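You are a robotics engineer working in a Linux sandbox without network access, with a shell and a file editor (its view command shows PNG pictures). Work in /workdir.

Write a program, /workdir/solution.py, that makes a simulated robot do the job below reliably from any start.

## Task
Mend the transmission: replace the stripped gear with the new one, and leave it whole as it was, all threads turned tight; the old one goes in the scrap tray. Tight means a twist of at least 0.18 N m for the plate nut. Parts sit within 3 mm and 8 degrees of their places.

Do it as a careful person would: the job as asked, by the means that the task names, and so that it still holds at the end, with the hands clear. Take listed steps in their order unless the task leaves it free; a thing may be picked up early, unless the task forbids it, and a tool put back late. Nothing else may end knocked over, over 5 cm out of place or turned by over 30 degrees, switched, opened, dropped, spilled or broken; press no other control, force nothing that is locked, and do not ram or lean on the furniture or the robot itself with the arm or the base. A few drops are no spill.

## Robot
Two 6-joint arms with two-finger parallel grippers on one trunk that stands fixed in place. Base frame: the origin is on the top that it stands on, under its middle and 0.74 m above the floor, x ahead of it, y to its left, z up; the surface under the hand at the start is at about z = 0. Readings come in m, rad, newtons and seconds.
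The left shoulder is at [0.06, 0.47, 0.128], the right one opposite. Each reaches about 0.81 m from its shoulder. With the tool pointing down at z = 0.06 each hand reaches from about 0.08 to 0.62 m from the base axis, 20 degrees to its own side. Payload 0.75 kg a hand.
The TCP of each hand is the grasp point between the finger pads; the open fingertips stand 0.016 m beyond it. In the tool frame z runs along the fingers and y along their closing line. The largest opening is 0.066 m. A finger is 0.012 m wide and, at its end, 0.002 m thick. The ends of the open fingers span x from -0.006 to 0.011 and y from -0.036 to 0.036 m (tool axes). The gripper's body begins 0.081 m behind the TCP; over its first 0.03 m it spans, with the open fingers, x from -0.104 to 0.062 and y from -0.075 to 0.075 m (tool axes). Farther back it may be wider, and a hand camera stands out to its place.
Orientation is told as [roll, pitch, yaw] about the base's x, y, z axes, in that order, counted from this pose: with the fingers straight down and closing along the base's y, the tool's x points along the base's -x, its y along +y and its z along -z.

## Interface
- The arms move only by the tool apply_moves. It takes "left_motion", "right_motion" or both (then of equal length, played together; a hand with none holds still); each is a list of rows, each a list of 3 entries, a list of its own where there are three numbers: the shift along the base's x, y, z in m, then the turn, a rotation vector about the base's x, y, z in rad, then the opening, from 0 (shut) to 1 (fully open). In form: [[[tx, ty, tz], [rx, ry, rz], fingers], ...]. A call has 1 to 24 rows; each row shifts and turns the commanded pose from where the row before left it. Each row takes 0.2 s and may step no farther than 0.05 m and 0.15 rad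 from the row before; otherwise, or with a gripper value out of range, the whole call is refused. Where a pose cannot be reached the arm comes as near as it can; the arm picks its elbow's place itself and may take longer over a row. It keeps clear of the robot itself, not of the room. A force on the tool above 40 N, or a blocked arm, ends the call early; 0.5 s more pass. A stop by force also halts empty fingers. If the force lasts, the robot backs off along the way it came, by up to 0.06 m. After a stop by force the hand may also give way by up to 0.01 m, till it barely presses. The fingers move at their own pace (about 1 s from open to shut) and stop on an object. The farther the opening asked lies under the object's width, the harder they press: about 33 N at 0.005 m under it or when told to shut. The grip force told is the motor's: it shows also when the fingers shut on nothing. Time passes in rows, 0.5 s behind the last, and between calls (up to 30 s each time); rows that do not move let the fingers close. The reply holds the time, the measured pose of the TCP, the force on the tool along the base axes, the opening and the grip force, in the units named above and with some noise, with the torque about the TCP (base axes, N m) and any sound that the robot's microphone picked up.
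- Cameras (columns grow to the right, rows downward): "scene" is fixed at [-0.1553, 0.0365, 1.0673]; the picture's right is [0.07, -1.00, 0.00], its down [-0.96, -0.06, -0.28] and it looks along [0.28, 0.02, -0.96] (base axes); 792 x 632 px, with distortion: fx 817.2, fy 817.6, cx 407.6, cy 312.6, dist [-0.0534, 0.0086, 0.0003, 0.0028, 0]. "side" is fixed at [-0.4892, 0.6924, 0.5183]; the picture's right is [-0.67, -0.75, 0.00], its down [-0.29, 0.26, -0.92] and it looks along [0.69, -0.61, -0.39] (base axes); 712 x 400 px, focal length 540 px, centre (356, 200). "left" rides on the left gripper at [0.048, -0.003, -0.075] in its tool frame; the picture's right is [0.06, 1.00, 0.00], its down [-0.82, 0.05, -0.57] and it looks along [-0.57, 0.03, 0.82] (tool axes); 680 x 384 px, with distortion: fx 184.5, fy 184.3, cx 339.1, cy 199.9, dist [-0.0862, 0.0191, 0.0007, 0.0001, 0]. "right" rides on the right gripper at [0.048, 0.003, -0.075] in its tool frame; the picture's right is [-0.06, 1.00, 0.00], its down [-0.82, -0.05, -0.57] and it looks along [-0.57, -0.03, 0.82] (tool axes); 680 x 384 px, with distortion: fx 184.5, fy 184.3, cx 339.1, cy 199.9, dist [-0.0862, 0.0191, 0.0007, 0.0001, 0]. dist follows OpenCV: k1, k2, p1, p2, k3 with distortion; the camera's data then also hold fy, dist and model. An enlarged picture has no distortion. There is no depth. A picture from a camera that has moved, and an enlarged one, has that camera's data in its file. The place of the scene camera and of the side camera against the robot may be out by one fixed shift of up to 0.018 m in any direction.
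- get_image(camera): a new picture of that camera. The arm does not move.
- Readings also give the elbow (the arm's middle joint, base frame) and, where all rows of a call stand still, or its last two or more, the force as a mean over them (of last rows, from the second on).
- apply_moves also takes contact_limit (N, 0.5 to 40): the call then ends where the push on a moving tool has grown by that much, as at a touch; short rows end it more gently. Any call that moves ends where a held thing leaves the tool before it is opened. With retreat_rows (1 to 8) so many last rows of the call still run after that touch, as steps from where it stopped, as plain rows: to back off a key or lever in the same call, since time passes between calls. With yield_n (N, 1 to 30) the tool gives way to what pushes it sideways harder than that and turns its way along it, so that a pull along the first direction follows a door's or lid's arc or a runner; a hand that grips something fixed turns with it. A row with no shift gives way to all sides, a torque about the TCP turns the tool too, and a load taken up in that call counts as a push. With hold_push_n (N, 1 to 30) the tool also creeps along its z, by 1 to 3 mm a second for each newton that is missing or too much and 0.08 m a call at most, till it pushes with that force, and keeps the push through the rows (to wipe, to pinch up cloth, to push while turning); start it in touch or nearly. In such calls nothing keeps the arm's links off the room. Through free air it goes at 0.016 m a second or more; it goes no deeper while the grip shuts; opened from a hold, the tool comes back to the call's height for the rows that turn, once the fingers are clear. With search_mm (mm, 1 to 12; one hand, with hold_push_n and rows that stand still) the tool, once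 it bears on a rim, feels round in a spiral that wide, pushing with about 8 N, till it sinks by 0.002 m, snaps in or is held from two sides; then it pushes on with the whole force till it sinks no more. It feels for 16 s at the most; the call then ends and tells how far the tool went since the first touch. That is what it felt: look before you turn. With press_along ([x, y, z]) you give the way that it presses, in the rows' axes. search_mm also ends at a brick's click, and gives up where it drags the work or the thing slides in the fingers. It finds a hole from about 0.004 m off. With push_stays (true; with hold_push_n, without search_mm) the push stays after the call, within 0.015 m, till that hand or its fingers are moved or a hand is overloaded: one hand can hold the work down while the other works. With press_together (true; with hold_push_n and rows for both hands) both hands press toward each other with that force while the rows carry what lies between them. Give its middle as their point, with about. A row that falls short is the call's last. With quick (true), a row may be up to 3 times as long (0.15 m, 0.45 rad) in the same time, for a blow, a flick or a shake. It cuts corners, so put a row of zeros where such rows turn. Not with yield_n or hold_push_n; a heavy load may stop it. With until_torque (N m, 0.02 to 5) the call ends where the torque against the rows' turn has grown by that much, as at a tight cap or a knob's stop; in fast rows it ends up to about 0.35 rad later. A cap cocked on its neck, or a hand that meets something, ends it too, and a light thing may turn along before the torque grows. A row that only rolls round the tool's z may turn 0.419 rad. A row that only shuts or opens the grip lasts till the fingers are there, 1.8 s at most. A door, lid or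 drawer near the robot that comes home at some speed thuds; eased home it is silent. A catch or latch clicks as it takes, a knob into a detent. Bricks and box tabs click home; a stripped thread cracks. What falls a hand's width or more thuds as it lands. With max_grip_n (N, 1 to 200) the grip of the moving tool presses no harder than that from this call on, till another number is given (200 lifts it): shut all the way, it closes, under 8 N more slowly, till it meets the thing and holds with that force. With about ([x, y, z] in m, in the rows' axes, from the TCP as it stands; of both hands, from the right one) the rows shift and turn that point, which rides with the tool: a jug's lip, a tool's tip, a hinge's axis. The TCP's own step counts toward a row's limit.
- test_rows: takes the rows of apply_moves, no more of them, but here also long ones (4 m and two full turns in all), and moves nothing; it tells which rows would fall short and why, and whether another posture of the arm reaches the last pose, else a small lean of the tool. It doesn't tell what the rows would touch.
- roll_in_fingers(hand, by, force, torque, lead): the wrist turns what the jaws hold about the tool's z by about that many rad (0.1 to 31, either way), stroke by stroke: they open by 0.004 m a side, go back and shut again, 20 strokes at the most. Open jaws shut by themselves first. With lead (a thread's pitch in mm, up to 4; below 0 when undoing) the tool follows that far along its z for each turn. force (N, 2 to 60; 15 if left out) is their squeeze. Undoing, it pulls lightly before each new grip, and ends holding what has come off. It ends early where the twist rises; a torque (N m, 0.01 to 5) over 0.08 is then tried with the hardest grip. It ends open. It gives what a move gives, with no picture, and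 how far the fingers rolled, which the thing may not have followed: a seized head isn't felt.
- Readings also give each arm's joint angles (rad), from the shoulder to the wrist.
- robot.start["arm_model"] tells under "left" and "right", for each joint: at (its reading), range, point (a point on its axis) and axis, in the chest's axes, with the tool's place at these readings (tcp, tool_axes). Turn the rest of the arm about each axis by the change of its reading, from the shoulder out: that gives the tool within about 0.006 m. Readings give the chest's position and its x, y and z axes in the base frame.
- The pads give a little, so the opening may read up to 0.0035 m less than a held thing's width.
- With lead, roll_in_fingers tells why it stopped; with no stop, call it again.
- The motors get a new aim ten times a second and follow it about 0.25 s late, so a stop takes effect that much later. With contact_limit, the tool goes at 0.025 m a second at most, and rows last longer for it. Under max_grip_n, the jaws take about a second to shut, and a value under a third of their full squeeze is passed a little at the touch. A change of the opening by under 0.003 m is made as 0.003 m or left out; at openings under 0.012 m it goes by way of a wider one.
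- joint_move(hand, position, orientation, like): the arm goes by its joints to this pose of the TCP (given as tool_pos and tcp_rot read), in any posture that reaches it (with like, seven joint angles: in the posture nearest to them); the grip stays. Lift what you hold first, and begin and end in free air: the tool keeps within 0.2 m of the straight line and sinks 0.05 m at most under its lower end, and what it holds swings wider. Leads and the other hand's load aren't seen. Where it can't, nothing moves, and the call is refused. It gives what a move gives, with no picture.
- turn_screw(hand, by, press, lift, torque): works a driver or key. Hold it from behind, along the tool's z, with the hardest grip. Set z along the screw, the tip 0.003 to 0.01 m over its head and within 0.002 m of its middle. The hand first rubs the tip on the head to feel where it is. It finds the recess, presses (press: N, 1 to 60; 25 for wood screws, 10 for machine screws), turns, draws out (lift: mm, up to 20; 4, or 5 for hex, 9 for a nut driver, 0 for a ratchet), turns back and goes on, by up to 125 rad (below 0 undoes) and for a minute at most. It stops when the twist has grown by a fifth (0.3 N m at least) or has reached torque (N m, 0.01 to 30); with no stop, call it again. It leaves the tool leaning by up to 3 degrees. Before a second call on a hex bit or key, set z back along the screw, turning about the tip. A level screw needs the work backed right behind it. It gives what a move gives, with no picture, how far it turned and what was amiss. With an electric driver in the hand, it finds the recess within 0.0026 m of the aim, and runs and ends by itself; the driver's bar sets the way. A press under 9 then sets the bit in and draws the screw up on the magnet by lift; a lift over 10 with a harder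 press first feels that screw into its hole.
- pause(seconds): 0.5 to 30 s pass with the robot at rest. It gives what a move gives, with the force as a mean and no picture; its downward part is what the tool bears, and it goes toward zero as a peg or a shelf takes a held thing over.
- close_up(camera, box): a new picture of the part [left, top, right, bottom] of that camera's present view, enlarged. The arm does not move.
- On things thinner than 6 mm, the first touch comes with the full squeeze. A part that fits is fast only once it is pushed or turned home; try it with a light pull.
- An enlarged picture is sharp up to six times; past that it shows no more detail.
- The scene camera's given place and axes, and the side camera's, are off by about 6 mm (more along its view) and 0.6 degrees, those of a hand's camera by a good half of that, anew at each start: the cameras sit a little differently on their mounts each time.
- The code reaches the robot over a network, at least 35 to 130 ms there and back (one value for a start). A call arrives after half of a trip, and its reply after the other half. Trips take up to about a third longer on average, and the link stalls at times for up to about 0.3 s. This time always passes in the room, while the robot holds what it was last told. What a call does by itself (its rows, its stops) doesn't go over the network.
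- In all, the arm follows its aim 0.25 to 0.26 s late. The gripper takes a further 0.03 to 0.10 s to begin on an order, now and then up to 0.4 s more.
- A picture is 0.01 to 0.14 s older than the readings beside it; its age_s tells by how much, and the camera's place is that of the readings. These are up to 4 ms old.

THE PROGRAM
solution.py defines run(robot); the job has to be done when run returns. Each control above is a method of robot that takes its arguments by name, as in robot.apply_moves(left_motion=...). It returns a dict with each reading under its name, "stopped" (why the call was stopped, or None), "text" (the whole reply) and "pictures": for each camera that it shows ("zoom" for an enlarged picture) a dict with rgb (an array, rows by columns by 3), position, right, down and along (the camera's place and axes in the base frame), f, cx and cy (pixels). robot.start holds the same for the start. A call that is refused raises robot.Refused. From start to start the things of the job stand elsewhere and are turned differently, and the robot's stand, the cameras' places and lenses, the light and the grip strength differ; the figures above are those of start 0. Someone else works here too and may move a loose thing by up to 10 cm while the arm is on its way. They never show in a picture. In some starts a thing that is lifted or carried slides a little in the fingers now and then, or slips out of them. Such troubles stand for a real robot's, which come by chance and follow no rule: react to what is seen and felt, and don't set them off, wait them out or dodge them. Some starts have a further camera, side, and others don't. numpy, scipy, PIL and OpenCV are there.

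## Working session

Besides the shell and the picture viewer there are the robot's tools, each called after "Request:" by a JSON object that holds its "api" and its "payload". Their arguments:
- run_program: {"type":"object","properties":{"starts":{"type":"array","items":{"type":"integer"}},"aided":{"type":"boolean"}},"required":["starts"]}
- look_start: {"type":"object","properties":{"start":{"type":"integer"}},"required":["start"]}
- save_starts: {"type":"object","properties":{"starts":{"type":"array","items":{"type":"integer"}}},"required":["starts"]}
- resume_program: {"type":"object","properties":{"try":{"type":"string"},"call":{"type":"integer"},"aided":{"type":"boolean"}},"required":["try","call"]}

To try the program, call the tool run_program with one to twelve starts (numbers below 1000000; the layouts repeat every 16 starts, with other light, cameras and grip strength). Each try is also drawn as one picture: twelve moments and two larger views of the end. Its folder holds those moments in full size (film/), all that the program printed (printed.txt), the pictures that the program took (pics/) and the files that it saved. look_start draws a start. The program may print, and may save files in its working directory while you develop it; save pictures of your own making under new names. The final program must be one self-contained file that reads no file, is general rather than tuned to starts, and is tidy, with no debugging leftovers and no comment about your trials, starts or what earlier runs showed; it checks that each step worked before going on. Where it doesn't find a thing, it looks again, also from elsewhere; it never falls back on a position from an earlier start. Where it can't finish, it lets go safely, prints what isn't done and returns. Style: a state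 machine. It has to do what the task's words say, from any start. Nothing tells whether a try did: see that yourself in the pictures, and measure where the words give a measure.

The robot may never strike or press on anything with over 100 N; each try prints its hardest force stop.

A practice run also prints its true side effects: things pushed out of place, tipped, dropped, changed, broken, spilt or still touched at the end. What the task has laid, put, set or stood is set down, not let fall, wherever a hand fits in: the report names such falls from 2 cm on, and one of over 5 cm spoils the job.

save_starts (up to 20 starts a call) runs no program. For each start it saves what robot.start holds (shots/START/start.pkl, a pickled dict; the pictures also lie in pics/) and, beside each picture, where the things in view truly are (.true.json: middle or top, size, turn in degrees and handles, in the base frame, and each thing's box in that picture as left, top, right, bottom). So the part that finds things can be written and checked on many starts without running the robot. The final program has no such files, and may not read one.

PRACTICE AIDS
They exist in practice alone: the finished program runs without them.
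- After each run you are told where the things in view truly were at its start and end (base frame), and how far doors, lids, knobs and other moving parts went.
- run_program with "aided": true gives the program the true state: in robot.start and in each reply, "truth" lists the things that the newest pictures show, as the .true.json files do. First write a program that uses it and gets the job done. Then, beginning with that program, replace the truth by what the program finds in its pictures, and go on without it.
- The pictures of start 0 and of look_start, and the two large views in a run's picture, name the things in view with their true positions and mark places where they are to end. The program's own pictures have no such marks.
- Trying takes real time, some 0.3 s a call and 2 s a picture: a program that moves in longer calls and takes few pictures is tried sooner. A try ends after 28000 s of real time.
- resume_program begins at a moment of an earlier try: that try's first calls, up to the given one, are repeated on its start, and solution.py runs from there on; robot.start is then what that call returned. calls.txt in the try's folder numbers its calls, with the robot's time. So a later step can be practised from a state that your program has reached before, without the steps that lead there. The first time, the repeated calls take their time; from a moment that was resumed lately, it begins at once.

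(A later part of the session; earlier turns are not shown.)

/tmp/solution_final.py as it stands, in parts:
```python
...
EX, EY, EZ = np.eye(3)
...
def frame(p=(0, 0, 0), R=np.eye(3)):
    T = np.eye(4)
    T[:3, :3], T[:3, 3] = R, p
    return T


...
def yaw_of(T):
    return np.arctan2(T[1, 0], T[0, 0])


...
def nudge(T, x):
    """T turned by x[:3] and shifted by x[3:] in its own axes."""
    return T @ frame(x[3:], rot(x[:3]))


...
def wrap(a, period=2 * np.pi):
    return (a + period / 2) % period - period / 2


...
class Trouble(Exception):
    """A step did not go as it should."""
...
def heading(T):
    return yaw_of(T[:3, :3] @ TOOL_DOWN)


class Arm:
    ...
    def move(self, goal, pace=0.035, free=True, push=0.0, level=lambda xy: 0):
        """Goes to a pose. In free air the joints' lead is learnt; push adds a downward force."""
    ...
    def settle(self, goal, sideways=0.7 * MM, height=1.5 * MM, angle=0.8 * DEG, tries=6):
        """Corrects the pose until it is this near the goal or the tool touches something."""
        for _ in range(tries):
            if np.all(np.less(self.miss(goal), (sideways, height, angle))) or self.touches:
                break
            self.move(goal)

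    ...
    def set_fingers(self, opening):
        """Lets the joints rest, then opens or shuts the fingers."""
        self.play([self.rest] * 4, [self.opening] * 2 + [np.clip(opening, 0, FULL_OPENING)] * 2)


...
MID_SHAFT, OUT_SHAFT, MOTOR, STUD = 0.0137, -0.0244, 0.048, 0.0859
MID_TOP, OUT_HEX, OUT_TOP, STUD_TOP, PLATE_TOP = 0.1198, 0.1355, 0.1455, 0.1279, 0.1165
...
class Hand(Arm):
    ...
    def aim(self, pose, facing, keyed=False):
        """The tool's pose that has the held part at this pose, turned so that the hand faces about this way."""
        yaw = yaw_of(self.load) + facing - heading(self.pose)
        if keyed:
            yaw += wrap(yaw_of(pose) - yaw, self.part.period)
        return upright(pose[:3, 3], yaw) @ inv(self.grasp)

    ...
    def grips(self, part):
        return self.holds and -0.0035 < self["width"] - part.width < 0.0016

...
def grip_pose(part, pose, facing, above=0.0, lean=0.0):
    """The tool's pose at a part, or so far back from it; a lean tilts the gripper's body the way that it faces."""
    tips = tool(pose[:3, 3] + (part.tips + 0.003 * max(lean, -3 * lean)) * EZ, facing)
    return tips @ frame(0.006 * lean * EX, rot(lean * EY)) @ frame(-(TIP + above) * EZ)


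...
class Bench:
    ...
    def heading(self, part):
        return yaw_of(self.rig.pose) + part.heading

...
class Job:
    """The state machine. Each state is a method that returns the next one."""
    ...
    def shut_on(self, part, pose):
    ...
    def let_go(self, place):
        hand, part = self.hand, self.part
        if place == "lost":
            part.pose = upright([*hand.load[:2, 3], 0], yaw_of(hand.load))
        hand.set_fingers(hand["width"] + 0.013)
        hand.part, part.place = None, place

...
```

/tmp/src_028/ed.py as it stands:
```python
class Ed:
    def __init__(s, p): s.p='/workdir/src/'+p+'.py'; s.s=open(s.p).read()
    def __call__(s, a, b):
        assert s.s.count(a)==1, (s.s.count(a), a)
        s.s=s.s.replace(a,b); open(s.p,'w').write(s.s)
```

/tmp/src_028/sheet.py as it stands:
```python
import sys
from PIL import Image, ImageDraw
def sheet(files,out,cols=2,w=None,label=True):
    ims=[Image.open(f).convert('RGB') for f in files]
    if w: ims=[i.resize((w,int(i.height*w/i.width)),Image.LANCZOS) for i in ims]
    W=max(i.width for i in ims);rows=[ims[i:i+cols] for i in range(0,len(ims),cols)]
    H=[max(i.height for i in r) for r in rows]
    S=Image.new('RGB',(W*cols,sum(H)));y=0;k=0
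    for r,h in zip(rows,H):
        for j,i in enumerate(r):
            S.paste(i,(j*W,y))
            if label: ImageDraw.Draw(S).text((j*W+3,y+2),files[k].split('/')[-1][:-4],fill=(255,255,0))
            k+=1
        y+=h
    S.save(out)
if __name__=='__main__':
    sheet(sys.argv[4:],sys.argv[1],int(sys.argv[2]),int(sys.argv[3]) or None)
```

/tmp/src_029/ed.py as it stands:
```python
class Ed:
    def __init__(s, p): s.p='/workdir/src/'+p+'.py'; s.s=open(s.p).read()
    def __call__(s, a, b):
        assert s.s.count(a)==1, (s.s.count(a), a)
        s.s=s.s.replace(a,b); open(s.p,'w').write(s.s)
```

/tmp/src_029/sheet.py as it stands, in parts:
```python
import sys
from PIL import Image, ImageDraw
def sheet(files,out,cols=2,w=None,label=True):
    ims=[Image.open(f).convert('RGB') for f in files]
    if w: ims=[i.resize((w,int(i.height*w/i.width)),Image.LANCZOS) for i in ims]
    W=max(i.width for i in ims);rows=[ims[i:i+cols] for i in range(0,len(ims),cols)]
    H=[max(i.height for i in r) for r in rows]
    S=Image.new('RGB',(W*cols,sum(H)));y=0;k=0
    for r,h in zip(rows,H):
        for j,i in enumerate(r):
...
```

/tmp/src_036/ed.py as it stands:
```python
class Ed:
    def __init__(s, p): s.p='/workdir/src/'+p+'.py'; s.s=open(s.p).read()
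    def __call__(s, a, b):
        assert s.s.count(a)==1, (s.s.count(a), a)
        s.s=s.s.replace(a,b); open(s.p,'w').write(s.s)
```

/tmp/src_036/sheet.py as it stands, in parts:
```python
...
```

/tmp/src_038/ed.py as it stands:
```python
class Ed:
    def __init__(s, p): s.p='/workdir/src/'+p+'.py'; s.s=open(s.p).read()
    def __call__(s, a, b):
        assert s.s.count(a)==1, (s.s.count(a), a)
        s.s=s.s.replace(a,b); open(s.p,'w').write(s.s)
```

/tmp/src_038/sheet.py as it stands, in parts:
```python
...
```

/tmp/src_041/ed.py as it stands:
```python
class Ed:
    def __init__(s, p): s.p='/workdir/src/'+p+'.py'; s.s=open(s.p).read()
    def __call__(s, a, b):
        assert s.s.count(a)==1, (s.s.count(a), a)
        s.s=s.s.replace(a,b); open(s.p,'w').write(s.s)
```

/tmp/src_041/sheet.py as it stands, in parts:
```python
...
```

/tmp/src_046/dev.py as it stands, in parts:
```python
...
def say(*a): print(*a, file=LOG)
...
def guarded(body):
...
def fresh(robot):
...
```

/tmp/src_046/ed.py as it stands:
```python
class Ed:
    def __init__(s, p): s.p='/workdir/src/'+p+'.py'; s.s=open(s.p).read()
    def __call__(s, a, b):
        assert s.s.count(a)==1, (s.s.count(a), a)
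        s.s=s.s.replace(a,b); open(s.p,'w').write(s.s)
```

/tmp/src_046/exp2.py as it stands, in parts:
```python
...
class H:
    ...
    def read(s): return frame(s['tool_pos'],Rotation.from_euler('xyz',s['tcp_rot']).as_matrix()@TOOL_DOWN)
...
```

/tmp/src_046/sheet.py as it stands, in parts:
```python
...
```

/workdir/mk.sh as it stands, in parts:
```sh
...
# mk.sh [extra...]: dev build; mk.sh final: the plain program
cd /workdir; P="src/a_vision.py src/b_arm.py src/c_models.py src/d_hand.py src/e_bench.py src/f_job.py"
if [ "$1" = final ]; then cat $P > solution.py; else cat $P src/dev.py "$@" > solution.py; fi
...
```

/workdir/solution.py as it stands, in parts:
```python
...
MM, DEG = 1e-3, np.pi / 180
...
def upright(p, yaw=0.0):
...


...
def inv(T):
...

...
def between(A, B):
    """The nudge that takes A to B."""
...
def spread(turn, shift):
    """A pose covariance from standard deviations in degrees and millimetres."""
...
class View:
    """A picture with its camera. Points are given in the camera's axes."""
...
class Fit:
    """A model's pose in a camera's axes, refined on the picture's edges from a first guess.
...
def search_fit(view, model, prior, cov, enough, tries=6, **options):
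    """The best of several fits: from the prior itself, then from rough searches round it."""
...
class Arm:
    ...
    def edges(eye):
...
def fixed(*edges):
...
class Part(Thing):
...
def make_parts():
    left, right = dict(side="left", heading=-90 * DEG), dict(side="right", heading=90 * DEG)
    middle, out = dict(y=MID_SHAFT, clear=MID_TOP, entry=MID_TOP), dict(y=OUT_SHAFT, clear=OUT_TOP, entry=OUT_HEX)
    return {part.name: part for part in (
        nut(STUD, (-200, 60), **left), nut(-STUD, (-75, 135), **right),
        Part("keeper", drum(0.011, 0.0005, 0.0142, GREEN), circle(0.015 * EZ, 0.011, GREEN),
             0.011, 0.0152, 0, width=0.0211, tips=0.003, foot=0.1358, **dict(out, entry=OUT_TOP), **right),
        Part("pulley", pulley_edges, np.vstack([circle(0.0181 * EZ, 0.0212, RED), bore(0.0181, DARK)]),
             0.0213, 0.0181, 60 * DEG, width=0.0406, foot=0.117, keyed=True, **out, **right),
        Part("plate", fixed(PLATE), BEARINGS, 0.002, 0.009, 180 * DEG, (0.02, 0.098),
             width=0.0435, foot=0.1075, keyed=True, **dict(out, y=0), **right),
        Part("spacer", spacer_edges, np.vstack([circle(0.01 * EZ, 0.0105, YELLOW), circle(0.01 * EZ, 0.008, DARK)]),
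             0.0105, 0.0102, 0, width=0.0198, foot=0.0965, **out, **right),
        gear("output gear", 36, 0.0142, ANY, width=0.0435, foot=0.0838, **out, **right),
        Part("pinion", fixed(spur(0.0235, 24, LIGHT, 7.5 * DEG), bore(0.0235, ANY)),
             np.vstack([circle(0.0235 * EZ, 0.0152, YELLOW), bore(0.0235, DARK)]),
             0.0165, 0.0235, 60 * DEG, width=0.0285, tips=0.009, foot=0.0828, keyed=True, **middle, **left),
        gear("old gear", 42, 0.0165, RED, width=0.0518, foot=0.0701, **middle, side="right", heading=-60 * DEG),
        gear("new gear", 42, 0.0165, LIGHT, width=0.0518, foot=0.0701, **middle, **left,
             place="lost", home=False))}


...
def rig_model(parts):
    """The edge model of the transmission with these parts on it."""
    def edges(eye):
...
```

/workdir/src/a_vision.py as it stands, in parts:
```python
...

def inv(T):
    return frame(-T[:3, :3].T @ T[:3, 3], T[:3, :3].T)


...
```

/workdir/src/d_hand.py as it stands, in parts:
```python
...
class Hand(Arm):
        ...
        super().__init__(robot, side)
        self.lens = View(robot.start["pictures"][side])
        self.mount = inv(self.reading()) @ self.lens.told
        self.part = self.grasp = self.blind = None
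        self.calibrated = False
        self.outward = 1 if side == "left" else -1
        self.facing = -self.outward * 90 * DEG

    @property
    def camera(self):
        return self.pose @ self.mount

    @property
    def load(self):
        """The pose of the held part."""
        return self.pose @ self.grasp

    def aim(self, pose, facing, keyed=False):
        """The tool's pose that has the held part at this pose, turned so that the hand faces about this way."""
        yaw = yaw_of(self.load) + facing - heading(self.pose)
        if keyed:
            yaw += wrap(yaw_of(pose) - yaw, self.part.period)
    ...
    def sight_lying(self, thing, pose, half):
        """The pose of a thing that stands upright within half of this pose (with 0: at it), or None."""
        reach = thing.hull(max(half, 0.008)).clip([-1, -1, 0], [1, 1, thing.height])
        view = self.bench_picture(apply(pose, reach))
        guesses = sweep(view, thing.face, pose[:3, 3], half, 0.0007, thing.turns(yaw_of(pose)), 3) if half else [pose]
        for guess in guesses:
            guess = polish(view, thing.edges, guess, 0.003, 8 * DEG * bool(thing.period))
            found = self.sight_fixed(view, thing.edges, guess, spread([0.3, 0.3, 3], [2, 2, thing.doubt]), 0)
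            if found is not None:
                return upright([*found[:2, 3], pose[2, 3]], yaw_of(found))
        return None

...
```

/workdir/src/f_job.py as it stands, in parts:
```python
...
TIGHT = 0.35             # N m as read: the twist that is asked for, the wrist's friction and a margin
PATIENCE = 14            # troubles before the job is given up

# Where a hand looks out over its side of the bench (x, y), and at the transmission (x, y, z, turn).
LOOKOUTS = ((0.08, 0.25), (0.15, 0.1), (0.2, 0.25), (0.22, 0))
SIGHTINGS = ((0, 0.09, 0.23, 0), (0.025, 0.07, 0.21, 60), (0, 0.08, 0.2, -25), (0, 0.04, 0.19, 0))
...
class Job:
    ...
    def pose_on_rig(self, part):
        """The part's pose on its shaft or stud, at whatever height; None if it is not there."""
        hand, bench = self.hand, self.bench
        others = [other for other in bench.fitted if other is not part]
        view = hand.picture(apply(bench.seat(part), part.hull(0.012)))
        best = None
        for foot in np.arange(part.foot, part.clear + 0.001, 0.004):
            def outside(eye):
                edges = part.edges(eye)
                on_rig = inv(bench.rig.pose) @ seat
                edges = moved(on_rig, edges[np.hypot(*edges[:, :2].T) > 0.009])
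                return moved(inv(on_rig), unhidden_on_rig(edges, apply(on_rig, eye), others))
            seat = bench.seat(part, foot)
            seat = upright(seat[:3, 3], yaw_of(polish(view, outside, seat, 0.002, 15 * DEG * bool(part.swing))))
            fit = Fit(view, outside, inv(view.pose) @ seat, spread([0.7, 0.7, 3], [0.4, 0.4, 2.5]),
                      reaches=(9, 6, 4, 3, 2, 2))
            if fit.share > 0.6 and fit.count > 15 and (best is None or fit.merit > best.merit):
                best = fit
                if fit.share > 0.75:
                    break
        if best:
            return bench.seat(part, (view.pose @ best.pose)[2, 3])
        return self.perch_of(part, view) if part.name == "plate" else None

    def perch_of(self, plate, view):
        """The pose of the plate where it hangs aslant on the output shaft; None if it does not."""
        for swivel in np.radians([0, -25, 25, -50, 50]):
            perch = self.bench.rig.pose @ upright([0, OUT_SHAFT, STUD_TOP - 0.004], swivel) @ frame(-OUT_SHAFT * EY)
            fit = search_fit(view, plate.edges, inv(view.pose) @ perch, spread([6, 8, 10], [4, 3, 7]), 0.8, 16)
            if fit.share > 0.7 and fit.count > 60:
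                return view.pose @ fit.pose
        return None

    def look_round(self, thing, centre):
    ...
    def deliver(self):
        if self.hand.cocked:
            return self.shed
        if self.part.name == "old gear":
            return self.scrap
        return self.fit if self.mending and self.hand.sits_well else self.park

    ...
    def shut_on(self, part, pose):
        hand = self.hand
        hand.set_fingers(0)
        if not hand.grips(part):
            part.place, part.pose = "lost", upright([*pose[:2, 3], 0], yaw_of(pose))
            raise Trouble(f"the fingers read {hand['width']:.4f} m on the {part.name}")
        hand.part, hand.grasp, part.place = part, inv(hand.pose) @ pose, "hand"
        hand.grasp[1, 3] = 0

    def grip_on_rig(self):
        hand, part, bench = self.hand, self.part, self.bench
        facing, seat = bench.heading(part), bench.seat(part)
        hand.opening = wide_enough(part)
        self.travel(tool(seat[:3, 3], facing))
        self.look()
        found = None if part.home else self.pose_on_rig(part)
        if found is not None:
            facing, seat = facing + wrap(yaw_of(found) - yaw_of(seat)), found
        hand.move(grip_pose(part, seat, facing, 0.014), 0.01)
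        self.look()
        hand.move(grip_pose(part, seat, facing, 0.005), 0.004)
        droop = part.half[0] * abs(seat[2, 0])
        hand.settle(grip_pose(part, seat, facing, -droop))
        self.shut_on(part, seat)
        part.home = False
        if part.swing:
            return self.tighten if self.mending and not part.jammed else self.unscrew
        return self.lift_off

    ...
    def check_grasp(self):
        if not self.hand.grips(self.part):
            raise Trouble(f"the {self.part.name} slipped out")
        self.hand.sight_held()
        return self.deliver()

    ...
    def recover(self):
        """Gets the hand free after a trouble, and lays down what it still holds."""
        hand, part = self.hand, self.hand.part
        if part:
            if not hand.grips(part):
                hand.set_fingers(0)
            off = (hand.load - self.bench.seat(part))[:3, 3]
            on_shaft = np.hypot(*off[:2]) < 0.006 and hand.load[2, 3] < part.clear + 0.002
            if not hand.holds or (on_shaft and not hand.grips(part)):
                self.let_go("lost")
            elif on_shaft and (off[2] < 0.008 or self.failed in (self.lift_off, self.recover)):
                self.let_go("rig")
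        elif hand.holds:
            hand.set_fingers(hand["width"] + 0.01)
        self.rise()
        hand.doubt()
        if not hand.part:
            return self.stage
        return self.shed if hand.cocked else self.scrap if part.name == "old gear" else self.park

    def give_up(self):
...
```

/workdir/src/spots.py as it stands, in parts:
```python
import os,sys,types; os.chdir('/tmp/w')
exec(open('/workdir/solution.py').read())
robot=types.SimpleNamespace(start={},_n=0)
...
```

View /tmp/s.png

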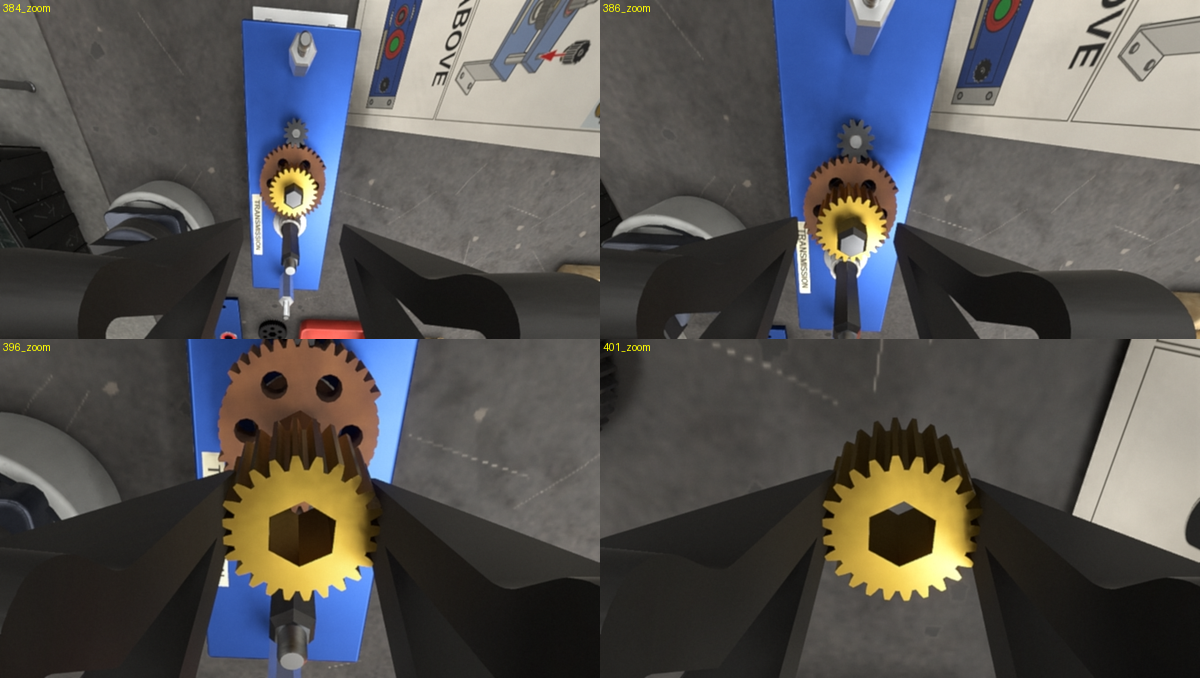

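```bash
cd /workdir && python3 src/sheet.py /tmp/s.png 3 430 runs/049_start210/pics/{413,415,427,433,434,436}_zoom.png
```

```text
(no output)
```

View /tmp/s.png

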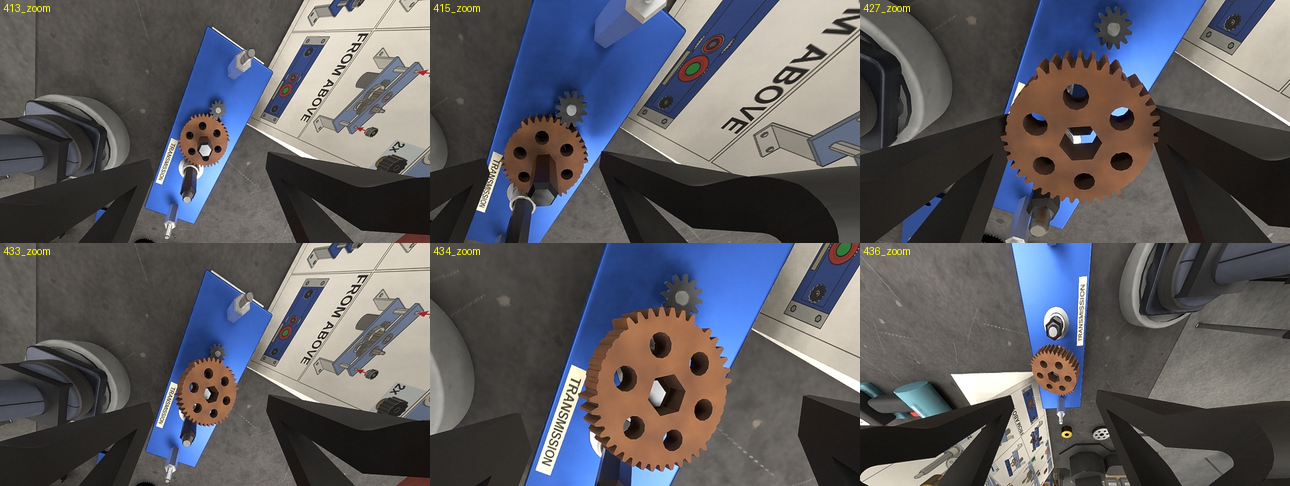

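```bash
cd /workdir && cat > /tmp/t1.py <<'E'
import json, time, sys
import numpy as np
from PIL import Image
exec(open('/workdir/solution.py').read())
np.set_printoptions(suppress=True, precision=1)
def load(n):
    p = json.load(open(f'/workdir/runs/049_start210/pics/{n}_zoom.json')); p = p.get('camera', p)
    p['rgb'] = np.array(Image.open(f'/workdir/runs/049_start210/pics/{n}_zoom.png').convert('RGB')); return View(p)
print(json.load(open('/workdir/runs/049_start210/pics/434_zoom.json')))
parts = make_parts(); part = parts['old gear']
v0, v = load(433), load(434)
rig = upright([0.14, 0.06, 0])
fit = search_fit(v0, rig_model([]), inv(v0.pose) @ rig, spread([4, 4, 4], [8, 8, 8]), 0.7, 20); print(fit.share, fit.count)
v.pose = rig @ inv(fit.pose)
perch = rig @ upright([0, part.y, part.clear - 0.004], 90 * DEG)
for name, model in (('face', fixed(part.face)), ('both', lambda eye: np.vstack([part.face, part.edges(eye)]))):
    t = time.time()
    fit = search_fit(v, model, inv(v.pose) @ perch, spread([12, 12, 12], [2.5, 2.5, 3]), 0.8, 16)
    T = v.pose @ fit.pose
    print(name, fit.share, fit.count, between(perch, T) / np.r_[[DEG] * 3, [MM] * 3], time.time() - t)
    f2 = Fit(v, part.edges, inv(v.pose) @ perch, spread([12, 12, 12], [2.5, 2.5, 3]), fit.pose)
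    print('  edges', f2.share, f2.count, between(perch, v.pose @ f2.pose) / np.r_[[DEG] * 3, [MM] * 3])
E
python3 /tmp/t1.py
```

```text
{'position': [0.1123, 0.1079, 0.2635], 'right': [0.8667, 0.4825, 0.1264], 'down': [0.3587, -0.7791, 0.5141], 'along': [0.3466, -0.4002, -0.8484], 'f': 613.7, 'cx': 394.9, 'cy': 404.5, 'age_s': 0.121}
0.7537993920972644 248
face 0.7213114754098361 88 [20.1 15.   1.7  0.1 -0.  -0.5] 1.7702744007110596
  edges 0.872093023255814 225 [20.3 15.   1.7  0.  -0.1 -0.9]
both 0.8236842105263158 313 [20.3 15.   1.7  0.  -0.1 -0.9] 0.1316237449645996
  edges 0.872093023255814 225 [20.3 15.   1.7  0.  -0.1 -0.9]
```

```bash
cd /workdir && python3 - <<'E'
exec(open('/workdir/src/ed.py').read())
rep=Ed('d_hand')
rep('''    @property
    def cocked(self):
        """Whether the held part is caught by the wrong faces, or much higher by one finger than by the other."""
        return not self.grips(self.part) or abs(self.grasp[1, 2]) > np.sin(12 * DEG)

''','')
rep=Ed('a_vision')
rep('''def inv(T):
''','''def tilt_of(T):
    return np.arctan2(np.hypot(*T[2, :2]), T[2, 2])


def inv(T):
''')
rep=Ed('f_job')
rep('''        if best:
            return bench.seat(part, (view.pose @ best.pose)[2, 3])
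        return self.perch_of(part, view) if part.name == "plate" else None

    def perch_of(self, plate, view):
        """The pose of the plate where it hangs aslant on the output shaft; None if it does not."""
        for swivel in np.radians([0, -25, 25, -50, 50]):
            perch = self.bench.rig.pose @ upright([0, OUT_SHAFT, STUD_TOP - 0.004], swivel) @ frame(-OUT_SHAFT * EY)
            fit = search_fit(view, plate.edges, inv(view.pose) @ perch, spread([6, 8, 10], [4, 3, 7]), 0.8, 16)
            if fit.share > 0.7 and fit.count > 60:
                return view.pose @ fit.pose
        return None
''','''        return bench.seat(part, (view.pose @ best.pose)[2, 3]) if best else self.perch_of(part, view)

    def perch_of(self, part, view):
        """The pose of a part that hangs aslant on the tip or the shoulder of its shaft; None if it does not."""
        def model(eye):
            return np.vstack([part.face, part.edges(eye)])
        shaft, tops, doubt = np.zeros(3), sorted({part.entry, part.clear}), spread([12, 12, 10], [2.5, 2.5, 3])
        if part.name == "plate":
            shaft, tops, doubt = OUT_SHAFT * EY, [STUD_TOP], spread([6, 8, 10], [4, 3, 7])
        for top, swivel in product(tops, np.radians([0, -22, 22, -45, 45])):
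            if abs(swivel) <= part.period / 2:
                perch = self.bench.seat(part, top - 0.004) @ upright(shaft, swivel) @ frame(-shaft)
                fit = search_fit(view, model, inv(view.pose) @ perch, doubt, 0.8, 16)
                if fit.share > 0.7 and fit.count > 40:
                    return view.pose @ fit.pose
        return None
''')
rep('''        if self.hand.cocked:
            return self.shed
''','''        if not self.hand.grips(self.part) or tilt_of(self.hand.load) > ASKEW:
            return self.shed
''')
rep('''        hand.set_fingers(0)
        if not hand.grips(part):
            part.place, part.pose = "lost", upright([*pose[:2, 3], 0], yaw_of(pose))
''','''        hand.set_fingers(0)
        if not (hand.grips(part) or tilt_of(pose) > ASLANT and hand.holds and hand["width"] > 0.8 * part.width):
            part.place, part.pose = "lost", upright([*pose[:2, 3], 0], yaw_of(pose))
''')
rep('''        if found is not None:
            facing, seat = facing + wrap(yaw_of(found) - yaw_of(seat)), found
''','''        if found is not None:
            facing, seat = yaw_of(found) + part.heading if part.name == "plate" else facing, found
''')
rep('''        droop = part.half[0] * abs(seat[2, 0])
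        hand.settle(grip_pose(part, seat, facing, -droop))
        self.shut_on(part, seat)
        part.home = False
        if part.swing:
''','''        droop = part.width / 2 * np.sin(tilt_of(seat))
        hand.settle(grip_pose(part, seat, facing, -droop))
        self.shut_on(part, seat)
        part.home = False
        if part.swing and tilt_of(seat) < ASLANT:
''')
rep('''        if not self.hand.grips(self.part):
            raise Trouble(f"the {self.part.name} slipped out")
''','''        if not self.hand.holds:
            raise Trouble(f"the {self.part.name} slipped out")
''')
rep('''        return self.shed if hand.cocked else self.scrap if part.name == "old gear" else self.park
''','''        if not hand.grips(part) or self.failed == self.shed:
            return self.shed
        return self.scrap if part.name == "old gear" else self.park
''')
rep('''PATIENCE = 14            # troubles before the job is given up
''','''PATIENCE = 14            # troubles before the job is given up
ASLANT = 5 * DEG         # a part that tilts more is not down on its shaft
ASKEW = 12 * DEG         # a load that tilts more cannot be laid down flat
''')
E
cat > src/exp13.py <<'E'
_cg = Job.check_grasp
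DONE = {}
def check_grasp(job):
    nxt = _cg(job); hand, part = job.hand, job.part
    if job.mending or DONE.get(part.name, 0) >= 2 or nxt == job.shed or hand.load[2, 3] < 0.1: return nxt
    DONE[part.name] = DONE.get(part.name, 0) + 1; job.troubles = 0
    x, y, yaw = RNG[0].normal(0, [1.5, 1.5, 3.5]); up = RNG[0].uniform(0.004, 0.02)
    pose = nudge(job.bench.seat(part, part.clear + up), np.r_[0, 0, yaw * DEG, x * MM, y * MM, 0])
    goal = hand.aim(pose, heading(hand.pose) + yaw * DEG)
    hand.move(goal, 0.01); hand.settle(goal, tries=2)
    say('DROP', part.name, np.round([x, y, yaw, up * 1e3], 1)); job.let_go('lost')
    raise Probe()
class Probe(Trouble): pass
Job.check_grasp = check_grasp
RNG = []
_print = print
def print(*a):
    if not str(a[0]).endswith('check_grasp: '): _print(*a)
def body(robot):
    RNG.append(np.random.default_rng(int(robot.start['pictures']['left']['rgb'].sum()) % 100000)); fresh(robot)
STOP = lambda job, name: job.mending or job.troubles > 4
run = guarded(body)
E
./mk.sh src/exp13.py; awk 'length>120 {print FILENAME": "FNR}' src/[a-f]_*.py
```

```text
1891 solution.py
```

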